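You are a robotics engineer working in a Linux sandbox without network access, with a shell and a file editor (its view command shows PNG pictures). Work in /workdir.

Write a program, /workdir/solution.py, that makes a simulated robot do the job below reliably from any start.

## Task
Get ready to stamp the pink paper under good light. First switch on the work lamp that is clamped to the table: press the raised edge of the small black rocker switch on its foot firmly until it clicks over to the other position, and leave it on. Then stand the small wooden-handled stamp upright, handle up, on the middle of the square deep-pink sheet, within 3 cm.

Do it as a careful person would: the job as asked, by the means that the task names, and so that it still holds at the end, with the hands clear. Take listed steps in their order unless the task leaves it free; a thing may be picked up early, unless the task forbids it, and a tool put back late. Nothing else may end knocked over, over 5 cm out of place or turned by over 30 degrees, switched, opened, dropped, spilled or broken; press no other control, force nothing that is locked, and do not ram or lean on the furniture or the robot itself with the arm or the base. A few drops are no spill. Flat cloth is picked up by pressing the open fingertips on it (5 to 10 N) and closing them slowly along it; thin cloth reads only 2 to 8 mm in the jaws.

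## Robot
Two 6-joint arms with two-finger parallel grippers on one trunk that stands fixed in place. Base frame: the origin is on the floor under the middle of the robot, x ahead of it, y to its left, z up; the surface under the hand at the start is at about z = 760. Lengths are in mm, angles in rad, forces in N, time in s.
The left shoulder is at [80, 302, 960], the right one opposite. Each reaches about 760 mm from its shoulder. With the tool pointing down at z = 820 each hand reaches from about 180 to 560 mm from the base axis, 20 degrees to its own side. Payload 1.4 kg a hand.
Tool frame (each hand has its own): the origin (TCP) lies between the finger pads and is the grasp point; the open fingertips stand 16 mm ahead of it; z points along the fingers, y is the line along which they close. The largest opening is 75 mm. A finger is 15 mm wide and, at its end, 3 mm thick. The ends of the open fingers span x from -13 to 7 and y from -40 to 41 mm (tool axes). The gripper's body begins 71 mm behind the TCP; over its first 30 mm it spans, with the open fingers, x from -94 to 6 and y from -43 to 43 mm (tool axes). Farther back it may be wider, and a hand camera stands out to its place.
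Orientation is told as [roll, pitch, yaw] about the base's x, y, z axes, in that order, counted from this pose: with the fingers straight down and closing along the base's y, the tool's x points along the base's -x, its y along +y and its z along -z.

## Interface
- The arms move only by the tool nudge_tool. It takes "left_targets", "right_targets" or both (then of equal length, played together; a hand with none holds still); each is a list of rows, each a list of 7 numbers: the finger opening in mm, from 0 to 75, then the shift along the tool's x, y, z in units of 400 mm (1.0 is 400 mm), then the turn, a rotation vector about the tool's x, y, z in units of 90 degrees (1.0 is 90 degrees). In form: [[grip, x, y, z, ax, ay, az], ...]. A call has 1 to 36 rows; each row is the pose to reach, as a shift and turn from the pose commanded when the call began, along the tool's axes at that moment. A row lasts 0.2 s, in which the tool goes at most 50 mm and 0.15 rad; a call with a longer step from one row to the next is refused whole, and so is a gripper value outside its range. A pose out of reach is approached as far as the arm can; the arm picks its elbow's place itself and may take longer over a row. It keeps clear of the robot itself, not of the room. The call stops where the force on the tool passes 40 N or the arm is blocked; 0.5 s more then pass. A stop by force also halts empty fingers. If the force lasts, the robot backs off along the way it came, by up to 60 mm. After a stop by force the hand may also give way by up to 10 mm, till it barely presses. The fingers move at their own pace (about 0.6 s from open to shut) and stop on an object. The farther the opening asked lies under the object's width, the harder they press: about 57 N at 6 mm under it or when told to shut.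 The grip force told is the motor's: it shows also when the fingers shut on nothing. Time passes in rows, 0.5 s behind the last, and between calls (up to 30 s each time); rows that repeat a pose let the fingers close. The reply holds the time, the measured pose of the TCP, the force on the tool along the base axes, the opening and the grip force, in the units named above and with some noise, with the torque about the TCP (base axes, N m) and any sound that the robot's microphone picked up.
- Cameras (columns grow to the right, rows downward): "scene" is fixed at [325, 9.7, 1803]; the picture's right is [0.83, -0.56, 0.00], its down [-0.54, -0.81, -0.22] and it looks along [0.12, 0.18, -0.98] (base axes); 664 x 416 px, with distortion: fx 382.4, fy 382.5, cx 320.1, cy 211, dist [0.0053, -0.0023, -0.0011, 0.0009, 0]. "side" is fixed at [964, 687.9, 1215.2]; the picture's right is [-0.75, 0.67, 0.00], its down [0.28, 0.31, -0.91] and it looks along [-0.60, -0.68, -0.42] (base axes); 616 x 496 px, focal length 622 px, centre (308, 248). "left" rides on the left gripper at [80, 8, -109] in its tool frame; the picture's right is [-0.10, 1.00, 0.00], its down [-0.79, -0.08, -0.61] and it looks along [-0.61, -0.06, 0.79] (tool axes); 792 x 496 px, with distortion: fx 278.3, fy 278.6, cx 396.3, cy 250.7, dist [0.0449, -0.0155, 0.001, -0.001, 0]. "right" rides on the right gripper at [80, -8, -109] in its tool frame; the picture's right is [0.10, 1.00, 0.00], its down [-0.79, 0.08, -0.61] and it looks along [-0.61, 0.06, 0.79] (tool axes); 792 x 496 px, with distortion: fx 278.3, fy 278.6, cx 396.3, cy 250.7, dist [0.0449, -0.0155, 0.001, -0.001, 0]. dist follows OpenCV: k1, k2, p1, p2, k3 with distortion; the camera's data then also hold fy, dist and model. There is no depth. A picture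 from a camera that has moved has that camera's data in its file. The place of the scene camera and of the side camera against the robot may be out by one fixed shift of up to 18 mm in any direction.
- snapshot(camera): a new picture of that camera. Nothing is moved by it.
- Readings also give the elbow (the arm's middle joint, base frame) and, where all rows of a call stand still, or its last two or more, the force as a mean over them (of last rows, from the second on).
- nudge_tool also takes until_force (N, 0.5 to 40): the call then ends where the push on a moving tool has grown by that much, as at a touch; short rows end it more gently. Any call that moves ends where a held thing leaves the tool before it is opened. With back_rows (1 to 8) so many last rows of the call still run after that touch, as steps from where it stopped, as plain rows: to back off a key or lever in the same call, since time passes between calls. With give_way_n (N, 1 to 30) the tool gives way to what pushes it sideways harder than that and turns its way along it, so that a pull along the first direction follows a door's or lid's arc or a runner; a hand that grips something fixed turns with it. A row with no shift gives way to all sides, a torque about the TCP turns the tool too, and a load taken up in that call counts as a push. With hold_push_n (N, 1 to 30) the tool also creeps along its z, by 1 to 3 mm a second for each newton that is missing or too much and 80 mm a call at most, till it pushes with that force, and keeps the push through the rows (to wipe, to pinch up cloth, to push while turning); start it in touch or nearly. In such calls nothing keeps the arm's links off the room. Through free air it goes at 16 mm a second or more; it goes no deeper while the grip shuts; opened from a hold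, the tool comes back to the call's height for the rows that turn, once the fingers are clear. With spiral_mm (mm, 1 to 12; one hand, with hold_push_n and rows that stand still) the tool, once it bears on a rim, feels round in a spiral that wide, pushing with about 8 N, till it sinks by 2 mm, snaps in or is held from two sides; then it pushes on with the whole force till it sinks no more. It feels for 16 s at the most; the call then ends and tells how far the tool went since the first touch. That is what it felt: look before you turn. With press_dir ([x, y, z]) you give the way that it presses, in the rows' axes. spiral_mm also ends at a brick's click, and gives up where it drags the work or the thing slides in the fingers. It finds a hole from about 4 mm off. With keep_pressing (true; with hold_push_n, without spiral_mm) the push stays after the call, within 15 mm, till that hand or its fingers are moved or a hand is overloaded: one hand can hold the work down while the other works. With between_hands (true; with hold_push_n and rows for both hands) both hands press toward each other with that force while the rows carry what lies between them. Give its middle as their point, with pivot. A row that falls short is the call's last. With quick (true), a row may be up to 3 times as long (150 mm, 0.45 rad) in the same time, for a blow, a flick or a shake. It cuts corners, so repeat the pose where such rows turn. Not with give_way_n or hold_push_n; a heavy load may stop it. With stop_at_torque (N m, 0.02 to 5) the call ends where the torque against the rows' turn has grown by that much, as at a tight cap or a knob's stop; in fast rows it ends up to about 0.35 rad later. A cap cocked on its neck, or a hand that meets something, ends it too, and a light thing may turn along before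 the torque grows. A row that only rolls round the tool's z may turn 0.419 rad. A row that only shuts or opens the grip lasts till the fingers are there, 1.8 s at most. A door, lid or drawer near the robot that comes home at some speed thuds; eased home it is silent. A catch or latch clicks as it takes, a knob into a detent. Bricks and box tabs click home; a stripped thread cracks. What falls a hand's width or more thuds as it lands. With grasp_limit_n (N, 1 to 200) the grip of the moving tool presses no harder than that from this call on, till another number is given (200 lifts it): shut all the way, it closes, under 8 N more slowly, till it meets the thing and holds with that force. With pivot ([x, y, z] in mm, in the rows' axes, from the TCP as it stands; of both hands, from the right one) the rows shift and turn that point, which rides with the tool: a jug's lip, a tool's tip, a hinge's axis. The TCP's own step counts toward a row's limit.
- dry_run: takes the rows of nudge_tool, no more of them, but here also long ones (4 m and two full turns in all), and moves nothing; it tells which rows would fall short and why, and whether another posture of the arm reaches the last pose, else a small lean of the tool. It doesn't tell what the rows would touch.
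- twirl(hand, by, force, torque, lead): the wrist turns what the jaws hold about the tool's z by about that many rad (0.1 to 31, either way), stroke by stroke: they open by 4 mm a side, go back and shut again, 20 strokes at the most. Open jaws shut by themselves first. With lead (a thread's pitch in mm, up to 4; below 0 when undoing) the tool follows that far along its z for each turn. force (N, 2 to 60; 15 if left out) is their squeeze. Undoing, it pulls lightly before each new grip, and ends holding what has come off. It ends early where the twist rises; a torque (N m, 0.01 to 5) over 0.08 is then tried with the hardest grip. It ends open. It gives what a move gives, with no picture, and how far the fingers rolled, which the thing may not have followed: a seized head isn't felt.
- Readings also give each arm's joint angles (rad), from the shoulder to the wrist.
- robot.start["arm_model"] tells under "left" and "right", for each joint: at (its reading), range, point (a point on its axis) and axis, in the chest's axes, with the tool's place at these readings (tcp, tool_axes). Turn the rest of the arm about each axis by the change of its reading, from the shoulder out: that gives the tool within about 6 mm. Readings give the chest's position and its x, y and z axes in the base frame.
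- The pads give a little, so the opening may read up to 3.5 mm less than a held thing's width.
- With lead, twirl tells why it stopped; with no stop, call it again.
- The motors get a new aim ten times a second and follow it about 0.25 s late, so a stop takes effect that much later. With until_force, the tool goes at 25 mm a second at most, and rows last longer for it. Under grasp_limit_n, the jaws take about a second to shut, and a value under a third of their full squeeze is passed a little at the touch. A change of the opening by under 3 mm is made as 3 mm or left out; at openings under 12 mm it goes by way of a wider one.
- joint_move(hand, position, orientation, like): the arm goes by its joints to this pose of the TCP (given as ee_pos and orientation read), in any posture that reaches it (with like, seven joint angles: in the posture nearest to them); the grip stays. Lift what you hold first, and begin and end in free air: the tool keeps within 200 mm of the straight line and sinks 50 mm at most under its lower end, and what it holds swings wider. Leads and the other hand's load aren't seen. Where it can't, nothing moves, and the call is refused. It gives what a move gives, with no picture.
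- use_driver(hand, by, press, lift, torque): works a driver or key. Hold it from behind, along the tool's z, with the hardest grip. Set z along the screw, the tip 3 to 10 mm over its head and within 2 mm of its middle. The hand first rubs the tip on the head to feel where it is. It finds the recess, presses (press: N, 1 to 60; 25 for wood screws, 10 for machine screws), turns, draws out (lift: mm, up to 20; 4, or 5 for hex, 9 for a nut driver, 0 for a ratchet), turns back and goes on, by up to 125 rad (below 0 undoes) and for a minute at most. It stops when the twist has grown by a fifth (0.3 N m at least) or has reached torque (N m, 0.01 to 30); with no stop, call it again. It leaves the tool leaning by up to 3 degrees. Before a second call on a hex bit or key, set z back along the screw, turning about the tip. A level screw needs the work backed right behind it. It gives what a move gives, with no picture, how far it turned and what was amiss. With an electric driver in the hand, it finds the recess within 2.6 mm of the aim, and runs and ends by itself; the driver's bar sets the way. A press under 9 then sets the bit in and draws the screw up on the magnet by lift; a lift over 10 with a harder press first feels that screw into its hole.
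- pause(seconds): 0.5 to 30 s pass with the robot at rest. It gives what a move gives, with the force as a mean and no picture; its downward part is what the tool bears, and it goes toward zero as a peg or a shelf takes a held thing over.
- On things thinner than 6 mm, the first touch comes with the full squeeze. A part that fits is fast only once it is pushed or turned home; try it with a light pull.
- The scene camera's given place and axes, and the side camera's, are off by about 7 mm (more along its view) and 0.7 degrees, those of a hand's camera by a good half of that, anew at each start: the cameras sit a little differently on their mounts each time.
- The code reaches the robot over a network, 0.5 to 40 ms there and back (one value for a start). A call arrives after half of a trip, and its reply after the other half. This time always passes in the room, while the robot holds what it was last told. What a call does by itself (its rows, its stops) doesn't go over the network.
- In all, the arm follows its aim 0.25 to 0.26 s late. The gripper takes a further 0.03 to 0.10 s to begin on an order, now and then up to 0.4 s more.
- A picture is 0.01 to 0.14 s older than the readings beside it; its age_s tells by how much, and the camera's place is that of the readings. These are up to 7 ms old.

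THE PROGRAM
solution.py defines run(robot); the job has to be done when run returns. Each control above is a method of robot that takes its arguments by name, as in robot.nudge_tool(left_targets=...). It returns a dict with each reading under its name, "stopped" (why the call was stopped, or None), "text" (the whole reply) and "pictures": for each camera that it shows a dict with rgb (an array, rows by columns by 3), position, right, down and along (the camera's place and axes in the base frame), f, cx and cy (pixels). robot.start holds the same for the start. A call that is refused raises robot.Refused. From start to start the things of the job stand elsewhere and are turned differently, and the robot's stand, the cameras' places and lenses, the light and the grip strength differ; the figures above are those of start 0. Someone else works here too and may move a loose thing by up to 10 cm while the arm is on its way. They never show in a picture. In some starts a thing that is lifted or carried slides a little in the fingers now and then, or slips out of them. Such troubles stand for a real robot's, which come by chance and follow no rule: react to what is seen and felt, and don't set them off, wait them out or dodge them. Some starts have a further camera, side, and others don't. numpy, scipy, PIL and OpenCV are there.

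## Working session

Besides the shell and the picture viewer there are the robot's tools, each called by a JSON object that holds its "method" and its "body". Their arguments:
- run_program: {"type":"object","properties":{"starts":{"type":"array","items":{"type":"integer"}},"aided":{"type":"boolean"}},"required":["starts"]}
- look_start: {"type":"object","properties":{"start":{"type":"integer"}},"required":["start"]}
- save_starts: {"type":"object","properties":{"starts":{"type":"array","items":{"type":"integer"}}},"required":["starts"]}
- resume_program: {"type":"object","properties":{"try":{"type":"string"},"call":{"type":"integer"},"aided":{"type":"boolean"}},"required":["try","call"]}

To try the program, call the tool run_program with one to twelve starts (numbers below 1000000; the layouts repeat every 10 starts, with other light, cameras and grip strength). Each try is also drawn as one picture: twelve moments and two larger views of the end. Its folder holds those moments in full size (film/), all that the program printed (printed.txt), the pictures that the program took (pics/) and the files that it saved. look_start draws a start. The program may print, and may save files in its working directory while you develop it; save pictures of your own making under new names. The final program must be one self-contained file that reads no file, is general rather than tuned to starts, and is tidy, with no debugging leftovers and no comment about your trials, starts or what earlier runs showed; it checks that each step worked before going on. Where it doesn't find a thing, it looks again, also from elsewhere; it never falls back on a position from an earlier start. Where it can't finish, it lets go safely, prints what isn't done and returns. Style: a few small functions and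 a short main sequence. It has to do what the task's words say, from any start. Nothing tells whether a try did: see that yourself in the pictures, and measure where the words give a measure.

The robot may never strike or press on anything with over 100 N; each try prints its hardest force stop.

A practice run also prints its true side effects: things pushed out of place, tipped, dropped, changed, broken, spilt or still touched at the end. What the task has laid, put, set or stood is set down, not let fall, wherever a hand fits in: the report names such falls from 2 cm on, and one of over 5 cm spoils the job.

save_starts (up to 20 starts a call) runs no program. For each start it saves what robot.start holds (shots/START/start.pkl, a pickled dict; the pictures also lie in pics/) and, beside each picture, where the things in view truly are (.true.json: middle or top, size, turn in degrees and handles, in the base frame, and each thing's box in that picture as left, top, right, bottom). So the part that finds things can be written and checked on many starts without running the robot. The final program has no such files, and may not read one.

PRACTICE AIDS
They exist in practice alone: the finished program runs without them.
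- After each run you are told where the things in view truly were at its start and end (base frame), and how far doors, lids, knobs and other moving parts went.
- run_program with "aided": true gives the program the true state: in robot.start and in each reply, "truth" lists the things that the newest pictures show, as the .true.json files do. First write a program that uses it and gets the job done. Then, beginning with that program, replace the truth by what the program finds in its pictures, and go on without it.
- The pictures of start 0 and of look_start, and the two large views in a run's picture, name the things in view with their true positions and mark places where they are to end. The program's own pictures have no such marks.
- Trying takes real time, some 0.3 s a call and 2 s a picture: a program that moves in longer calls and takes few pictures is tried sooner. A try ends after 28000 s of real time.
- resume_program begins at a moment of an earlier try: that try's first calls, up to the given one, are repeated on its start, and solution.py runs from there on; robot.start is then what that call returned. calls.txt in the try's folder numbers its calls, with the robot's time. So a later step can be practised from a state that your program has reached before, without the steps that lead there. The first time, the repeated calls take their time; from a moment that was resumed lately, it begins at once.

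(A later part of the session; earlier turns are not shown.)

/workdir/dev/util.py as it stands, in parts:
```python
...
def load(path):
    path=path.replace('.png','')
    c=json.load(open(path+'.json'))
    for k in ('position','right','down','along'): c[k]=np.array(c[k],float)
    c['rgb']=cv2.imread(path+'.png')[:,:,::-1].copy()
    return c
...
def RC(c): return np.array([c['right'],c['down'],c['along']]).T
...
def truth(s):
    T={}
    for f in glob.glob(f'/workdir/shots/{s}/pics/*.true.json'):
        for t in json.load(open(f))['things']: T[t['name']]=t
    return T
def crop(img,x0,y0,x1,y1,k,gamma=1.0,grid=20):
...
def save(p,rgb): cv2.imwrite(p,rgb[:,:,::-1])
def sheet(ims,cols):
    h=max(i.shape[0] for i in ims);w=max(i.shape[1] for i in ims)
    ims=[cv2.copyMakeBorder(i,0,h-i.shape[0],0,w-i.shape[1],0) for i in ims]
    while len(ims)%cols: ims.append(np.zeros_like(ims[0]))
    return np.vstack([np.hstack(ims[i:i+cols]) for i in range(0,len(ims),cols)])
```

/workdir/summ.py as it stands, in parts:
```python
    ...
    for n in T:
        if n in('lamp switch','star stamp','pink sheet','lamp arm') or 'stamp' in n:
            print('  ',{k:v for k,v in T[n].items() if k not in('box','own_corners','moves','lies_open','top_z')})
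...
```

View /tmp/a.png

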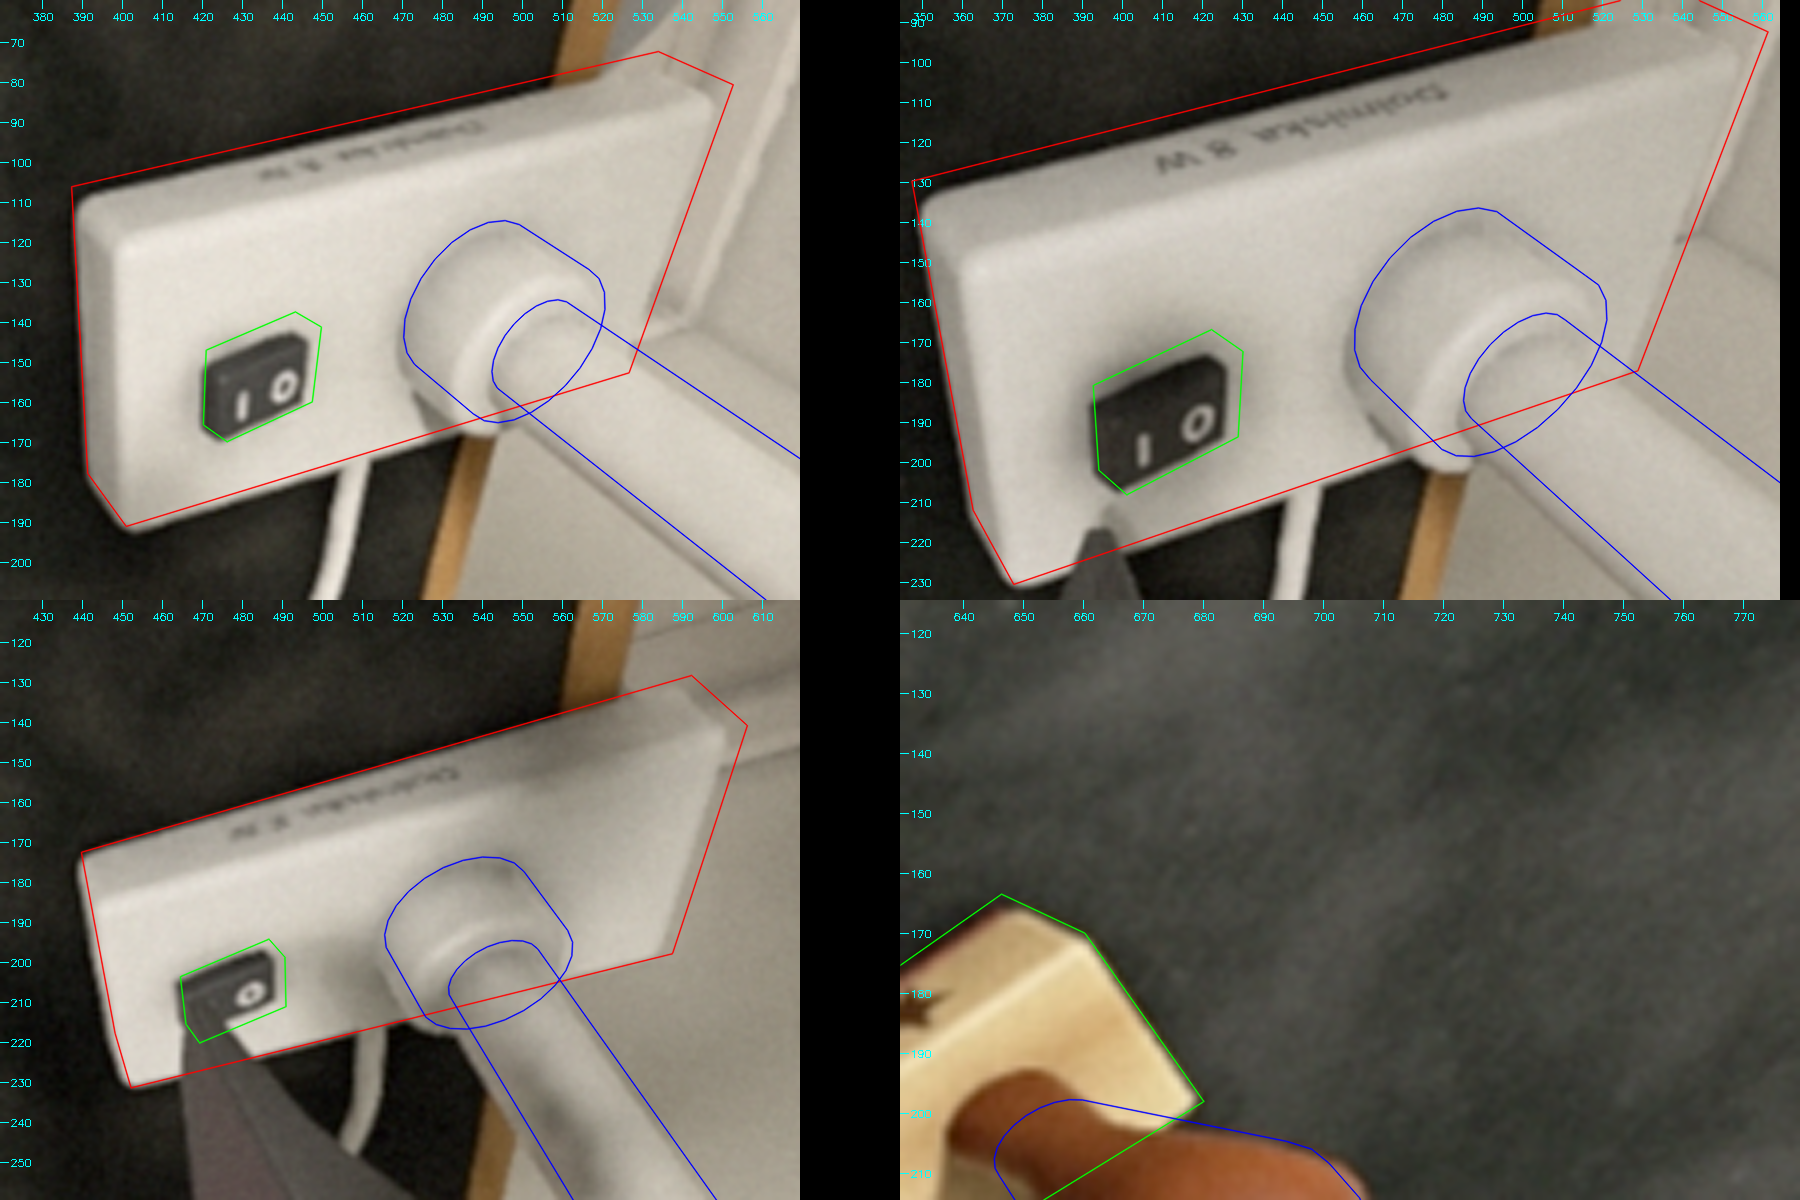

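```bash
cd /workdir/dev; cat > gal.py <<'E'
from util import *
import sys
name=sys.argv[1]; pad=float(sys.argv[2])
ims=[]
for s in range(20):
    for cam in ('scene','side','left','right'):
        T={t['name']:t for t in json.load(open(f'../shots/{s}/pics/000_{cam}.true.json'))['things']}
        im=np.zeros((130,130,3),np.uint8)
        if name in T and 'box' in T[name]:
            b=T[name]['box']; c=load(f'../shots/{s}/pics/000_{cam}')
            m=((b[0]+b[2])/2,(b[1]+b[3])/2); r=int(max(b[2]-b[0],b[3]-b[1])*pad)
            im=cv2.resize(cv2.getRectSubPix(c['rgb'],(2*r,2*r),m),(130,130),interpolation=cv2.INTER_CUBIC)
        cv2.putText(im,f'{s}{cam[:2]}',(2,10),0,.35,(0,255,255),1); ims.append(im)
save(sys.argv[3],sheet(ims,12))
E
python3 gal.py "star stamp" 1.0 /tmp/a.png; python3 gal.py "lamp switch" 4.5 /tmp/b.png
```

```text
(no output)
```

View /tmp/a.png

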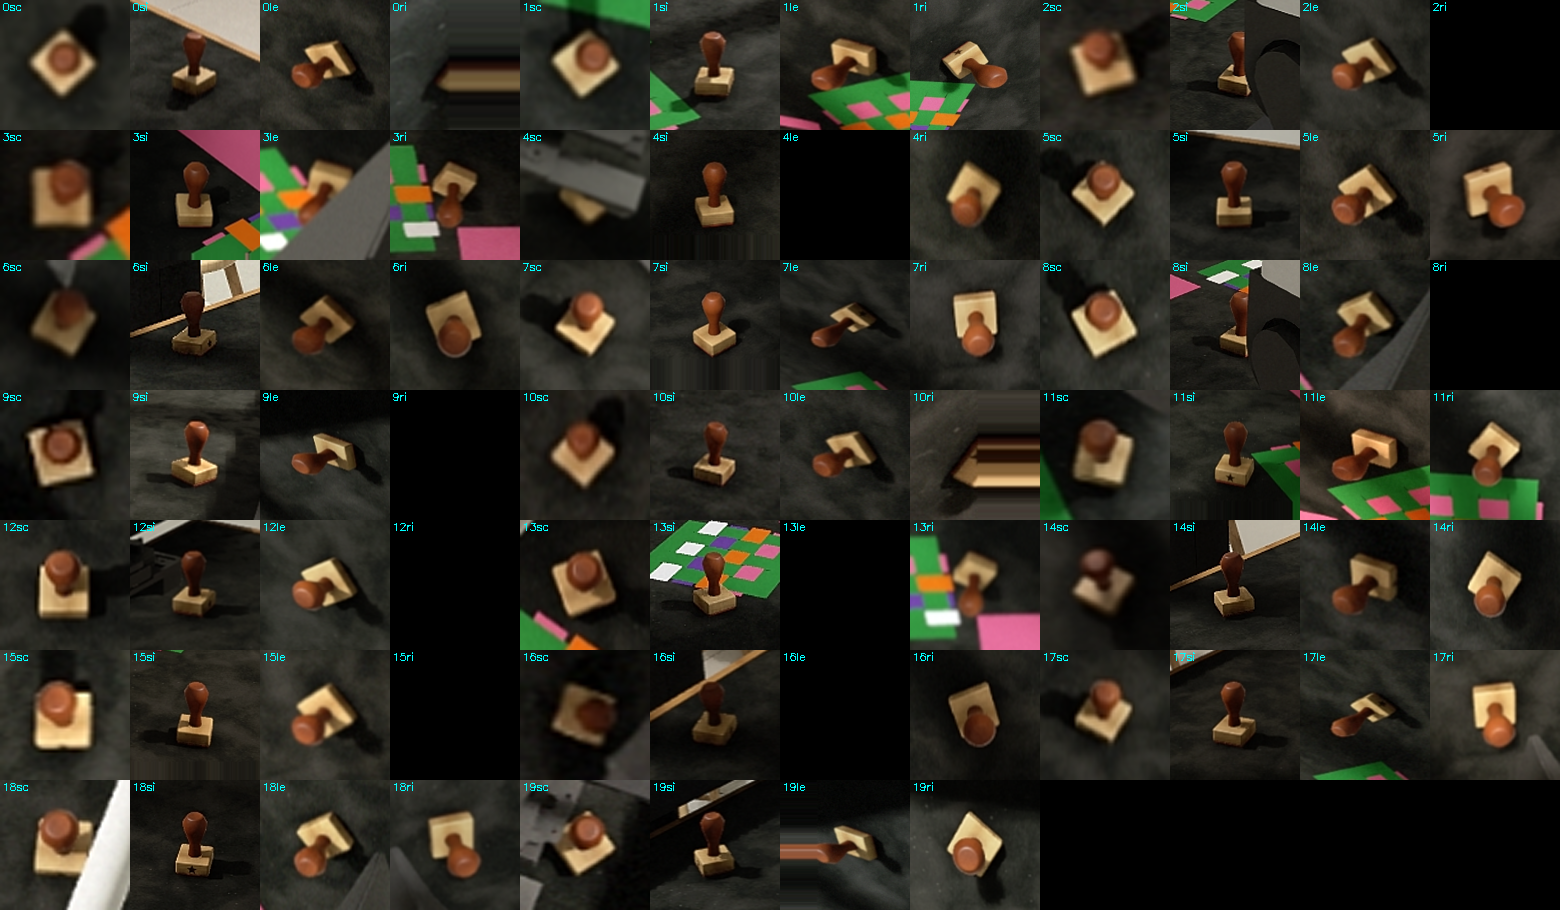

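View /tmp/b.png

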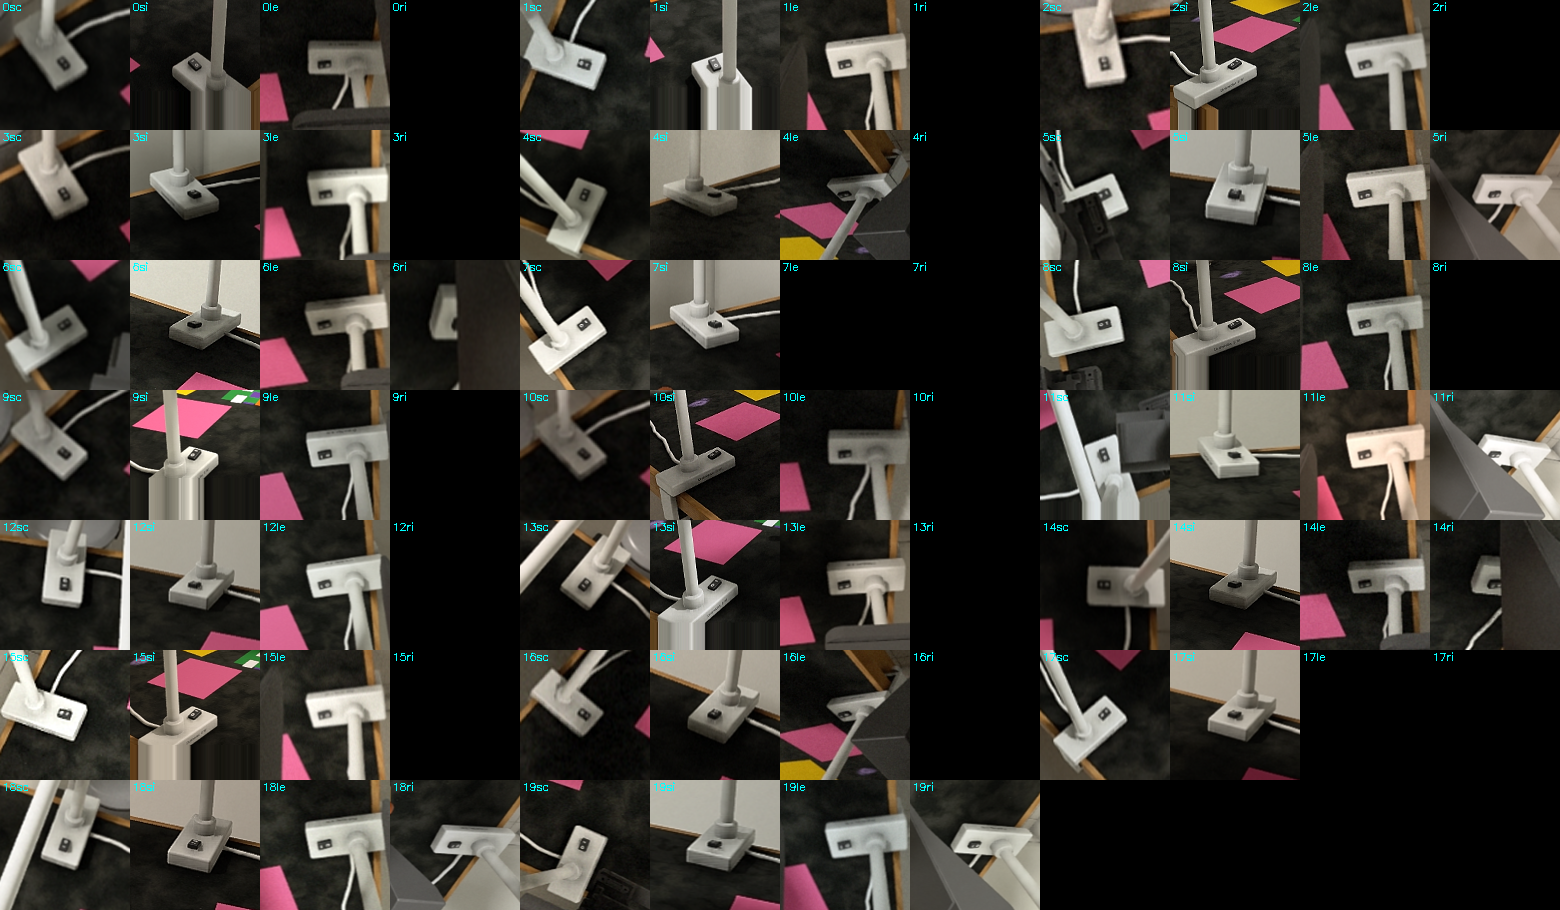

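```bash
cd /workdir/dev; cat > hues.py <<'E'
from track import *
from dims import box,ring
def wb(rgb):
    f=cv2.GaussianBlur(rgb.astype(np.float32),(0,0),.7)+2
    g=f.mean(2,keepdims=True); s=f[::4,::4].reshape(-1,3); gs=s.mean(1,keepdims=True)
    k=np.median((s/gs)[gs[:,0]>40],0)
    return f/k,k
import matplotlib
E
python3 -c "import matplotlib" ; cat > hues.py <<'E'
from track import *
def wb(rgb):
    f=cv2.GaussianBlur(rgb.astype(np.float32),(0,0),.7)+2
    s=f[::4,::4].reshape(-1,3); gs=s.mean(1,keepdims=True)
    k=np.median((s/gs)[gs[:,0]>40],0)
    return f/k,k
plots=[np.zeros((500,900,3),np.uint8) for _ in range(2)]
for s in range(20):
    for cam in ('scene','side','left','right'):
        T={t['name']:t for t in json.load(open(f'../shots/{s}/pics/000_{cam}.true.json'))['things']}
        c=load(f'../shots/{s}/pics/000_{cam}'); f,k=wb(c['rgb']); hsv=cv2.cvtColor(f,cv2.COLOR_RGB2HSV)
        for i,names in enumerate((['star stamp'],['pink sheet','woven paper mat'])):
          for name in names:
            if name in T and 'box' in T[name]:
                b=np.clip(T[name]['box'],0,None); p=hsv[b[1]:b[3],b[0]:b[2]].reshape(-1,3); q=f[b[1]:b[3],b[0]:b[2]].reshape(-1,3)
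                if len(p)==0: continue
                idx=np.random.choice(len(p),500); p=p[idx];q=q[idx]
                h=(p[:,0]+180)%360-180; ok=(h>-60)&(h<60)&(p[:,2]>40)
                plots[i][np.clip(499-p[ok,1]*500,0,499).astype(int),((h[ok]+60)*7.5).astype(int)]=np.clip(q[ok]*1.3,0,255)
for im in plots:
    for h in range(-60,60,10): cv2.putText(im,str(h),(int((h+60)*7.5),495),0,.4,(0,255,255),1)
    for s in range(1,10): cv2.putText(im,str(s/10),(0,500-s*50),0,.4,(0,255,255),1)
save('/tmp/a.png',sheet(plots,2))
E
python3 hues.py
```

```text
Traceback (most recent call last):
  File "<string>", line 1, in <module>
    import matplotlib
ModuleNotFoundError: No module named 'matplotlib'
```

View /tmp/a.png

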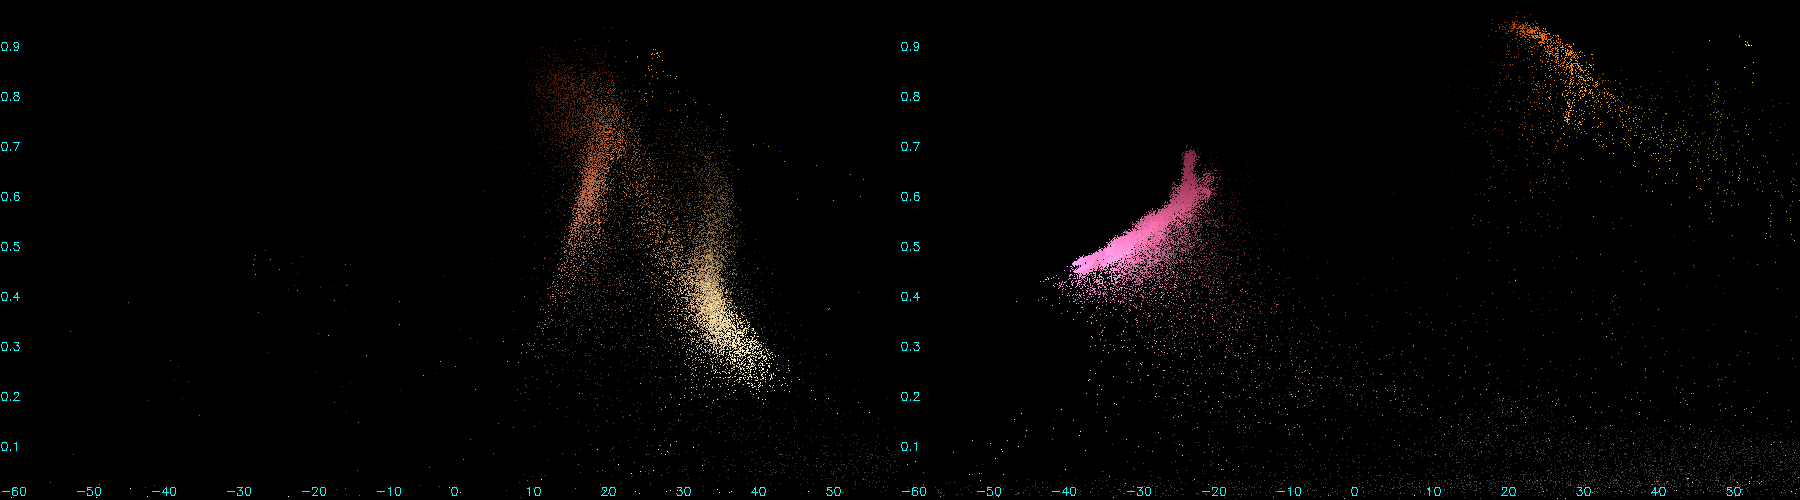

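```bash
cd /workdir/dev; cat > see.py <<'E'
import itertools
from collections import namedtuple

import cv2
import numpy as np
from scipy.ndimage import map_coordinates
from scipy.optimize import least_squares
from scipy.spatial.transform import Rotation

TABLE = 760.0
UP = np.array([0.0, 0.0, 1.0])


def unit(v):
    return v / np.linalg.norm(v, axis=-1, keepdims=True)


def turn(axes, degrees):
    return Rotation.from_euler(axes, degrees, degrees=True).as_matrix()


def box(xs, ys, zs):
    return np.array(list(itertools.product(xs, ys, zs)), float)


def lathe(*profile, y=0):
    a = np.linspace(0, 2 * np.pi, 24, endpoint=False)
    return np.vstack([np.c_[r * np.cos(a), y + r * np.sin(a), np.full(24, z)] for r, z in profile])


def rocker(degrees):
    return box((-7, 7), (-10, 10), (0.5, 6)) @ turn("x", degrees).T + 23 * UP


Shape = namedtuple("Shape", "parts yaws")
Seen = namedtuple("Seen", "pos rot score")
FOOT = box((-29, 29), (-25, 75), (0, 20))
LAMP = Shape([(FOOT, "white"), (rocker(-12), "black")], range(0, 360, 15))
STAMP = Shape([(box((-17, 17), (-17, 17), (1, 17)), "wood"),
               (lathe((6, 17), (6, 28)), "brown"),
               (lathe((6, 28), (12.5, 51), (11, 57), (6, 62)), "brown")], range(0, 90, 15))
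SHEET = Shape([(box((-74, 74), (-74, 74), (0,)), "pink")], range(0, 90, 15))


class View:
    def __init__(self, picture, shift=0, fixed=True):
        self.fixed = fixed
        self.place = np.array(picture["position"]) + shift
        self.axes = np.array([picture["right"], picture["down"], picture["along"]])
        self.focal = np.array([picture["f"], picture.get("fy", picture["f"])])
        self.centre = np.array([picture["cx"], picture["cy"]])
        lens = np.vstack([np.c_[np.diag(self.focal), self.centre], UP])
        rgb = cv2.undistort(picture["rgb"], lens, np.array(picture.get("dist", [0.0] * 5), float))
        rgb = cv2.GaussianBlur(rgb.astype(np.float32), (0, 0), 0.7) + 2
        lit = rgb[rgb.mean(2) > 40][::7]
        self.rgb = rgb = rgb / np.median(lit / lit.mean(1, keepdims=True), 0)
        hue, sat, val = cv2.split(cv2.cvtColor(rgb, cv2.COLOR_RGB2HSV))
        coloured = sat * val > 14
        white = rgb.min(2)
        maps = {"pink": coloured & (hue > 312) & (hue < 348) & (sat > 0.33),
                "brown": coloured & (hue > 5) & (hue < 24.5) & (sat > 0.33) & (sat < 1.22 - hue / 55),
                "wood": coloured & (hue > 24.5) & (hue < 47) & (sat > 0.2) & (sat < 0.75),
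                "white": white / 150, "black": -white / 150}
        self.maps = {name: m.astype(np.float32) for name, m in maps.items()}

    def pixels(self, points):
        local = (points - self.place) @ self.axes.T
        return self.centre + self.focal * local[..., :2] / np.maximum(local[..., 2:], 5)

    def ray(self, pixel):
        return unit(np.append((pixel - self.centre) / self.focal, 1) @ self.axes)

    def scale(self, point):
        return self.focal[0] / max((point - self.place) @ self.axes[2], 50)


def likeness(view, shape, pos, rot):
    outlines = [view.pixels(pos + corners @ rot.T) for corners, _ in shape.parts]
    rim = int(np.clip(7 * view.scale(pos), 3, 14))
    low = np.maximum(np.vstack(outlines).min(0) - rim, 0).astype(int)
    high = np.minimum(np.vstack(outlines).max(0) + rim + 2, view.rgb.shape[1::-1]).astype(int)
    if (high - low).min() < 8:
        return 0
    colours = list(dict.fromkeys(colour for _, colour in shape.parts))
    label = np.zeros((high - low)[::-1], np.uint8)
    for outline, (_, colour) in zip(outlines, shape.parts):
        hull = cv2.convexHull(np.round(8 * (outline - low)).astype(np.int32))
        cv2.fillConvexPoly(label, hull, 1 + colours.index(colour), shift=3)
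    scores = []
    for k, colour in enumerate(colours):
        inside = (label == k + 1).astype(np.uint8)
        near = cv2.dilate(inside, np.ones((2 * rim + 1,) * 2, np.uint8)) > 0
        seen = view.maps[colour][low[1]:high[1], low[0]:high[0]][near]
        if inside.sum() < 8 or inside[near].all() or seen.std() < 0.03:
            return 0
        scores.append(max(np.corrcoef(inside[near], seen)[0, 1], 0))
    return np.prod(scores) ** (1 / len(scores))


def edges(view, corners, image, reach):
    """Points on a convex part's outline, their normals in the picture and the edge pixels found nearby."""
    ring = corners[cv2.convexHull(view.pixels(corners).astype(np.float32), returnPoints=False).ravel()]
    ring = np.vstack([ring, ring[:1]])
    run = np.append(0, np.cumsum(np.linalg.norm(np.diff(ring, axis=0), axis=1)))
    at = np.linspace(0, run[-1], 70, endpoint=False)
    points, ahead = (np.stack([np.interp(s, run, c) for c in ring.T], 1) for s in (at, at + 0.05))
    pixels = view.pixels(points)
    normals = unit((view.pixels(ahead) - pixels) @ [[0, -1], [1, 0]] + 1e-9)
    steps = np.arange(-reach - 1, reach + 1.01, 0.25)
    line = pixels[:, None] + steps[:, None] * normals[:, None]
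    values = np.stack([map_coordinates(c, line.T[::-1], order=1, cval=np.nan).T for c in cv2.split(image)])
    drop = np.nan_to_num(values[..., :-8] - values[..., 8:])
    drop = drop[0] if image.ndim == 2 else np.linalg.norm(drop, axis=0) / 100
    best = (drop * (1 - 0.3 * abs(steps[4:-4]) / reach)).argmax(1)
    top = drop[np.arange(len(best)), best]
    weight = np.maximum(drop - 0.6 * top[:, None], 0) * (abs(np.arange(drop.shape[1]) - best[:, None]) < 7) + 1e-9
    found = pixels + normals * (weight @ steps[4:-4] / weight.sum(1))[:, None]
    good = (top > 0.12) & (best > 0) & (best < drop.shape[1] - 1)
    return points[good], normals[good], found[good]


def fit(view, shape, pos, rot, slack=15):
    height = 6 if view.fixed else 10 + 0.06 * np.linalg.norm((pos - view.place)[:2])
    lean = 0.01 if view.fixed else 0.05
    widest = max(slack * view.scale(pos), 3)
    for reach in np.geomspace(widest, 2.5, 4).tolist() + [2]:
        found = [edges(view, pos + c @ rot.T, view.maps[colour] if reach > 2 else view.rgb, reach) for c, colour in shape.parts]
        points, normals, pixels = (np.vstack(f) for f in zip(*found))
        if len(points) < 15:
            return Seen(pos, rot, 0)

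        def misfit(x):
            spin = Rotation.from_rotvec(x[3:]).as_matrix()
            off = ((view.pixels(pos + x[:3] + (points - pos) @ spin.T) - pixels) * normals).sum(1) / (reach / 4)
            prior = [(pos[2] + x[2] - TABLE) / height, *(spin @ rot)[:2, 2] / lean, *x[:2] / 100, x[5]]
            return np.append(np.arcsinh(off) * np.sqrt(30 / len(off)), prior)

        x = least_squares(misfit, np.zeros(6), x_scale=[1, 1, 1, 0.01, 0.01, 0.01], max_nfev=12).x
        pos, rot = pos + x[:3], Rotation.from_rotvec(x[3:]).as_matrix() @ rot
    return Seen(pos, rot, likeness(view, shape, pos, rot))


def blobs(view, colour):
    mask = view.maps[colour] > 0.5
    if colour == "black":
        white = view.maps["white"]
        size = int(22 * view.scale(view.place + view.axes[2] * max(view.place[2] - TABLE, 120))) | 1
        around = cv2.morphologyEx(white, cv2.MORPH_CLOSE, np.ones((size + 4, size + 4), np.uint8))
        mask = (white < 0.7 * around) & (around > 0.35)
    _, _, stats, centres = cv2.connectedComponentsWithStats(mask.astype(np.uint8))
    return [(c, area) for c, area in zip(centres[1:], stats[1:, 4]) if area > 8]


def search(view, shape, near=None):
    corners, colour = shape.parts[-1]
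    middle = corners[:, 2].mean()
    guesses = [Seen(near.pos, near.rot, 1)] if near else []
    for pixel, area in blobs(view, colour):
        ray = view.ray(pixel)
        if near:
            distance = np.linalg.norm(near.pos + middle * UP - view.place)
        else:
            distance = (TABLE + middle - view.place[2]) / min(ray[2], -0.01)
        pos = view.place + distance * ray - middle * UP
        expected = cv2.contourArea(cv2.convexHull(view.pixels(pos + corners).astype(np.float32)))
        if 150 < pos[0] < 900 and abs(pos[1]) < 700 and 0.2 < area / (expected + 1) < 2.5:
            options = [Seen(pos, turn("z", yaw), likeness(view, shape, pos, turn("z", yaw))) for yaw in shape.yaws]
            guesses.append(max(options, key=lambda g: g.score))
    guesses.sort(key=lambda g: -g.score)
    slack = 0.2 * np.ptp(shape.parts[0][0][:, 0])
    return max((fit(view, shape, g.pos, g.rot, slack) for g in guesses[:4]), key=lambda g: g.score, default=Seen(None, None, 0))
E
cat > tsee.py <<'E'
from util import *
import see, time, sys
np.set_printoptions(precision=0,suppress=True,linewidth=220)
lo,hi=int(sys.argv[1]),int(sys.argv[2])
for s in range(lo,hi):
    T=truth(s%10)
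    for name,shape in(('lamp switch',see.LAMP),('star stamp',see.STAMP),('pink sheet',see.SHEET)):
        out=[]
        for cam in('scene','side','left','right'):
            try: c=load(f'../shots/{s}/pics/000_{cam}')
            except FileNotFoundError: continue
            t=time.time(); v=see.View(c,0,cam in('scene','side')); r=see.search(v,shape)
            if r.score>0.2:
                e=r.pos-np.r_[T[name].get('pivot',T[name]['centre'])[:2],760]
                out.append(f"{cam[:2]} {r.score:.2f} {str(e):16s} y{np.degrees(np.arctan2(r.rot[1,0],r.rot[0,0])):4.0f}{'!!' if np.linalg.norm(e)>60 else '  '}")
            else: out.append(f'{cam[:2]} -'.ljust(32))
        print(f'{s:2d}',name[:6],' | '.join(out))
E
time python3 tsee.py 0 20
```

```text
 0 lamp s sc 0.78 [-5. -2. -1.]    y  -1   | si 0.70 [-8. -9. -8.]    y   0   | le 0.70 [ -2. -15.  -5.] y  -6   | ri 0.43 [ 204. -316.   -5.] y  61!!
 0 star s sc 0.63 [-5. -2.  1.]    y   5   | si 0.83 [-10.  -8.  -5.] y  19   | le 0.88 [-28.   2. -11.] y   6   | ri -                            
 0 pink s sc 0.80 [-8. -3.  4.]    y   5   | si 0.93 [-6. -6. -3.]    y   5   | le 0.74 [-25. -21.  -2.] y   1   | ri 0.92 [-42.   4. -37.] y   8  
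 1 lamp s sc 0.83 [ 2. -5.  0.]    y  -1   | si 0.59 [ 9. 46.  6.]    y 177   | le 0.81 [ -9. -14.  -5.] y   1   | ri 0.52 [ 199. -632.   50.] y  26!!
 1 star s sc 0.71 [-3. -3.  0.]    y  55   | si 0.84 [ 4. -9. -6.]    y  59   | le 0.83 [  1. -26.   7.] y  58   | ri 0.89 [14. 14.  9.]    y  55  
 1 pink s sc 0.85 [-2. -7.  3.]    y   4   | si 0.93 [ 4. -2. -4.]    y   5   | le -                             | ri 0.68 [16. -5. 35.]    y   2  
 2 lamp s sc 0.81 [-26.   6.  -0.] y   1   | si 0.53 [-0.  3. -8.]    y  -3   | le 0.80 [ 3. 24.  8.]    y   5   | ri 0.55 [ 155. -634.   58.] y  15!!
 2 star s sc 0.71 [-22.   8.   0.] y  14   | si 0.68 [-6. 13. -5.]    y  72   | le 0.84 [21.  4. -1.]    y  15   | ri -                            
 2 pink s sc 0.50 [-25.  12.  -5.] y   6   | si 0.88 [-6.  9. -3.]    y   5   | le 0.39 [22. 68.  1.]    y  28!! | ri 0.80 [-19.  -0.  12.] y   7  
 3 lamp s sc 0.66 [ -7. -13.  -1.] y  -1   | si 0.54 [  1.   9. -11.] y  -2   | le 0.67 [ 10. -14.   3.] y  -3   | ri 0.44 [ 300. -287.  -31.] y -91!!
 3 star s sc 0.76 [-10. -10.  -0.] y  61   | si 0.89 [-8. -1. -2.]    y  58   | le 0.58 [ 69. -67. -66.] y  40!! | ri 0.79 [20. 22.  7.]    y  65  
 3 pink s sc 0.53 [-11. -15.   1.] y   4   | si 0.96 [-6.  1. -6.]    y   4   | le 0.38 [-24.  28.  27.] y  24   | ri 0.77 [ 2. 29. 24.]    y   7  
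 4 lamp s sc 0.66 [-10.  22.  -2.] y  -1   | si 0.39 [-25.  -2.  -9.] y -97   | le 0.48 [-35.  72.   0.] y-158!! | ri 0.44 [-338.   33.    6.] y  95!!
 4 star s sc -                             | si 0.88 [ -7.  15. -14.] y  61   | le -                             | ri 0.82 [-13. -14.   2.] y  63  
 4 pink s sc 0.85 [-11.  23.  -6.] y   5   | si 0.92 [-21.   8. -11.] y   5   | le 0.62 [-13.  -1. -26.] y   6   | ri 0.83 [-23. -28. -24.] y   3  
 5 lamp s sc 0.36 [-215.  257.    3.] y  75!! | si 0.61 [-16. -22.  -1.] y   0   | le 0.81 [12. 15. 13.]    y   2   | ri 0.77 [-15.  14. -13.] y   5  
 5 star s sc 0.81 [-4.  3. -2.]    y  20   | si 0.82 [-13. -14.  -1.] y  22   | le 0.85 [19.  5.  2.]    y  24   | ri 0.84 [-11.  -2.  -3.] y  25  
 5 pink s sc 0.90 [-7.  2.  7.]    y   5   | si 0.93 [-18.  -4.  -9.] y   5   | le -                             | ri 0.86 [  97.   33. -101.] y  11!!
 6 lamp s sc 0.66 [-20.  11.  -2.] y  -1   | si 0.43 [ -6.  27. -10.] y   0   | le 0.63 [ -7.  22. -29.] y   3   | ri -                            
 6 star s sc 0.77 [-17.  13.   1.] y  24   | si 0.83 [-4. 21. -4.]    y  93   | le 0.86 [-5. 10. -3.]    y  27   | ri 0.88 [ 9. -5.  5.]    y  26  
 6 pink s sc 0.81 [-21.  13.  -6.] y   5   | si 0.94 [-1. 13. -2.]    y   4   | le 0.44 [  8.  30. -43.] y  10   | ri 0.84 [ 4. 14. 12.]    y   8  
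 7 lamp s sc 0.80 [-4. -6. -6.]    y  -1   | si 0.66 [ 13.  -2. -12.] y  -1   | le 0.44 [-139.  445.  -40.] y  84!! | ri 0.51 [ 246. -551.   43.] y-105!!
 7 star s sc 0.77 [-1. -1. -3.]    y  18   | si 0.88 [ 15.   5. -15.] y  14   | le 0.82 [37. 18. -4.]    y  18   | ri 0.81 [-13.  19.   8.] y  13  
 7 pink s sc 0.90 [ -1.  -6. -19.] y   5   | si 0.93 [ 8. -7. -6.]    y   5   | le -                             | ri 0.87 [-17.  21.   5.] y   5  
 8 lamp s sc 0.83 [-1. -1.  1.]    y  -1   | si 0.56 [-16.  16.  -3.] y -77   | le 0.77 [12.  7.  6.]    y   3   | ri 0.55 [ 143. -676.   49.] y -71!!
 8 star s sc 0.77 [-2. -1. -0.]    y  14   | si 0.74 [  3.   6. -11.] y 103   | le 0.84 [27. -3. -5.]    y  20   | ri -                            
 8 pink s sc 0.87 [-4. -3.  5.]    y   4   | si 0.92 [-10.  14.  -5.] y   5   | le 0.49 [34. 26. -2.]    y  18   | ri 0.52 [ 3. 55.  8.]    y  44  
 9 lamp s sc 0.80 [-5. 16. -2.]    y   0   | si 0.55 [ -7.   8. -12.] y  -1   | le 0.79 [ -7.  10. -21.] y   2   | ri 0.50 [ 426. -883.  -61.] y-110!!
 9 star s sc 0.76 [-1. 12. -0.]    y  58   | si 0.87 [ -9.   9. -12.] y  65   | le 0.91 [  5. -10. -21.] y  61   | ri -                            
 9 pink s sc 0.89 [-6. 16.  2.]    y   6   | si 0.62 [-16.  19.  -6.] y   5   | le 0.40 [ -7.  17. -27.] y   7   | ri 0.89 [-2. -8. -9.]    y   4  
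10 lamp s sc 0.76 [-2.  8. -2.]    y  -1   | si 0.56 [ -7. -14.  -7.] y  -2   | le 0.70 [ -4. -13.   6.] y  -7   | ri 0.38 [  81. -419.   37.] y-160!!
10 star s sc 0.74 [-6.  4. -2.]    y   6   | si 0.87 [ -5. -17.  -8.] y  12   | le 0.88 [-24.   2.  -6.] y   5   | ri -                            
10 pink s sc 0.86 [-9.  2.  8.]    y   5   | si 0.89 [-15. -10.  -3.] y   5   | le 0.69 [-27. -18.   8.] y   1   | ri 0.90 [-43.  -8. -50.] y   7!!
11 lamp s sc 0.63 [13.  5.  8.]    y   0   | si 0.63 [  2.  16. -11.] y  -0   | le 0.82 [-11. -10.  -1.] y   1   | ri 0.64 [13. 23. 22.]    y  -7  
11 star s sc 0.79 [12. 11. -1.]    y  58   | si 0.89 [ 2. 14. -9.]    y  59   | le 0.85 [ -4. -17.  15.] y  58   | ri 0.81 [-6. 23.  2.]    y  55  
11 pink s sc 0.86 [10.  6. -9.]    y   5   | si 0.95 [-4.  6. -4.]    y   5   | le 0.32 [-1. 34. -7.]    y  29   | ri 0.70 [ 37.  18. -13.] y   1  
12 lamp s sc 0.79 [-4. 17. -1.]    y  -0   | si 0.60 [ 4. -2. -3.]    y   2   | le 0.81 [12. 10.  4.]    y   4   | ri 0.58 [ 139. -651.   56.] y -65!!
12 star s sc 0.82 [-3. 20. -1.]    y  10   | si 0.85 [ 3.  4. -5.]    y  95   | le 0.84 [27. -6. -3.]    y  14   | ri -                            
12 pink s sc -                             | si 0.92 [ 4.  0. -2.]    y   5   | le 0.42 [29. 23.  1.]    y  11   | ri 0.77 [-23.  -2.   6.] y   7  
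13 lamp s sc 0.71 [ 6. -3.  0.]    y  -0   | si 0.64 [  3.  12. -13.] y  -1   | le 0.71 [ 11. -17.  12.] y  -1   | ri 0.59 [ 418. -461.  -73.] y 178!!
13 star s sc 0.83 [ 3.  1. -2.]    y  60   | si 0.77 [-0. 17. -9.]    y  58   | le -                             | ri 0.77 [15. 17. 14.]    y  64  
13 pink s sc 0.91 [ 3. -1. -7.]    y   5   | si 0.75 [-5. 22. -5.]    y   5   | le 0.61 [20.  2. 10.]    y  74   | ri 0.82 [-3. 21. 29.]    y   7  
14 lamp s sc 0.69 [7. 2. 5.]       y   1   | si 0.43 [-431. -342.    2.] y 154!! | le 0.65 [ -3.  26. -14.] y  -1   | ri -                            
14 star s sc 0.80 [ 8. -2. -3.]    y  55   | si 0.77 [ 8. 12. -3.]    y  28   | le 0.89 [ -0.  16. -22.] y  64   | ri 0.87 [-19.  -6.   3.] y  62  
14 pink s sc 0.79 [8. 5. 3.]       y   6   | si 0.96 [ 3. 12. -4.]    y   4   | le 0.51 [ 53.  18. -68.] y   9!! | ri 0.84 [-23. -18. -23.] y   3  
15 lamp s sc 0.82 [-20. -11.  -2.] y   0   | si 0.58 [-10. -14. -16.] y  -2   | le 0.80 [16. 10.  9.]    y   2   | ri 0.57 [ 150. -646.   62.] y -71!!
15 star s sc 0.73 [-21. -12.  -0.] y  22   | si 0.84 [-19.   1.  -6.] y  21   | le 0.84 [22.  1.  1.]    y  23   | ri -                            
15 pink s sc 0.86 [-22. -11.  -0.] y   5   | si 0.75 [-22.  -2.  -8.] y   4   | le -                             | ri 0.94 [-30.   3.  -8.] y   9  
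16 lamp s sc 0.72 [ 5.  1. -2.]    y  -1   | si 0.54 [ 8. -1. -7.]    y   1   | le 0.44 [-338.  110.   15.] y  94!! | ri 0.47 [ 183. -479.   52.] y-107!!
16 star s sc 0.78 [3. 4. 1.]       y  24   | si 0.76 [10.  2. -9.]    y 115   | le -                             | ri 0.88 [ 5. -8.  2.]    y  25  
16 pink s sc 0.83 [1. 1. 2.]       y   4   | si 0.93 [ 7.  2. -5.]    y   5   | le 0.62 [ 8. 22. 21.]    y   8   | ri 0.77 [ 2. 10.  2.]    y   8  
17 lamp s sc 0.80 [ -0. -11.  -1.] y   0   | si 0.59 [ -7. -19.  -7.] y   1   | le 0.46 [-173.  434.  -13.] y 130!! | ri 0.48 [ 245. -596.   47.] y-105!!
17 star s sc 0.80 [  1. -12.  -0.] y  17   | si 0.89 [-13.  -8. -12.] y  13   | le 0.84 [35. 16. -8.]    y  18   | ri 0.77 [-7. 14.  5.]    y  14  
17 pink s sc 0.86 [-2. -8.  5.]    y   5   | si 0.96 [ -8. -14.  -7.] y   5   | le -                             | ri 0.81 [-1. 14. -4.]    y   5  
18 lamp s sc 0.80 [-13.   4.   4.] y   0   | si 0.66 [-1. -5. -4.]    y   0   | le 0.79 [18.  7.  5.]    y   3   | ri 0.78 [-26.  44.   7.] y   5  
18 star s sc 0.81 [-13.   6.  -1.] y  15   | si 0.87 [ 1. -3. -3.]    y  17   | le 0.81 [30. -2. -1.]    y  19   | ri 0.81 [-17.  32.  -1.] y  21  
18 pink s sc 0.90 [-13.   5.   2.] y   5   | si 0.96 [-1.  1. -5.]    y   5   | le 0.45 [40. 15. -1.]    y  10   | ri 0.31 [-22. -10.   9.] y  63  
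19 lamp s sc 0.83 [3. 1. 1.]       y   0   | si 0.59 [ 3. -4. -4.]    y   1   | le 0.78 [-20.   7.  -8.] y   2   | ri 0.75 [  7.  -5. -18.] y   2  
19 star s sc 0.75 [ 2. -1. -1.]    y  61   | si 0.84 [ 5. -7. -4.]    y  56   | le 0.87 [ -6. -14.  -7.] y  60   | ri 0.86 [ -4. -10.   0.] y  58  
19 pink s sc 0.92 [2. 1. 5.]       y   5   | si 0.91 [ 5. -9. -2.]    y   5   | le 0.36 [-14.  66. -28.] y   4!! | ri 0.74 [ 54.  -7. -59.] y   4!!
real	0m43.274s
user	0m41.466s
sys	0m1.179s
```

```bash
cd /workdir/dev; cat > fing.py <<'E'
from util import *
import see
from scipy.spatial.transform import Rotation as Rot
np.set_printoptions(precision=1,suppress=True,linewidth=220)
def toolview(c,h):
    s=1 if h=='left' else -1
    return c
ims=[]
st=pickle.load(open('../shots/0/start.pkl','rb'))
for h in('left','right'):
    c=st['pictures'][h]; R=Rot.from_euler('xyz',st[h+'_orientation']).as_matrix()@np.diag([-1,1,-1.]); p=np.array(st[h+'_ee_pos'])
    print(R.T@(c['position']-p),np.round(R.T@RC(c),3).tolist())
    acc=0
    for s in range(20):
        v=see.View(load(f'../shots/{s}/pics/000_{h}')); acc=acc+np.log(v.rgb)/20
    v=see.View(c)
    for src in (np.exp(acc), see.View(load('../runs/002_start1/pics/044_left')).rgb):
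        if h=='right' and src.max()>240: continue
        im=crop(np.clip(src,0,255).astype(np.uint8),230,190,570,370,3,.6,10)
        for sg in(1,-1):
            for P,col in (([(6,37.5,16),(6,40.5,16),(-5,37.5,16),(-5,40.5,16)],(255,0,0)),([(6,38.5,0),(6,44,0),(-18,38.5,0),(6,40,-20),(6,50,-20),(-35,40,-20)],(0,255,0))):
                for u in v.pixels(p+(np.array(P)*[1,sg,1])@R.T): cv2.circle(im,tuple(int(a) for a in (u-[230,190]+.5)*3),2,col,-1)
        ims.append(im)
save('/tmp/a.png',sheet(ims,2))
E
python3 fing.py
```

```text
[  80.3    8.8 -111.1] [[-0.098, -0.787, -0.609], [0.995, -0.078, -0.059], [-0.001, -0.612, 0.791]]
[  80.1   -6.6 -109.2] [[0.097, -0.787, -0.61], [0.995, 0.076, 0.06], [-0.001, -0.613, 0.79]]
```

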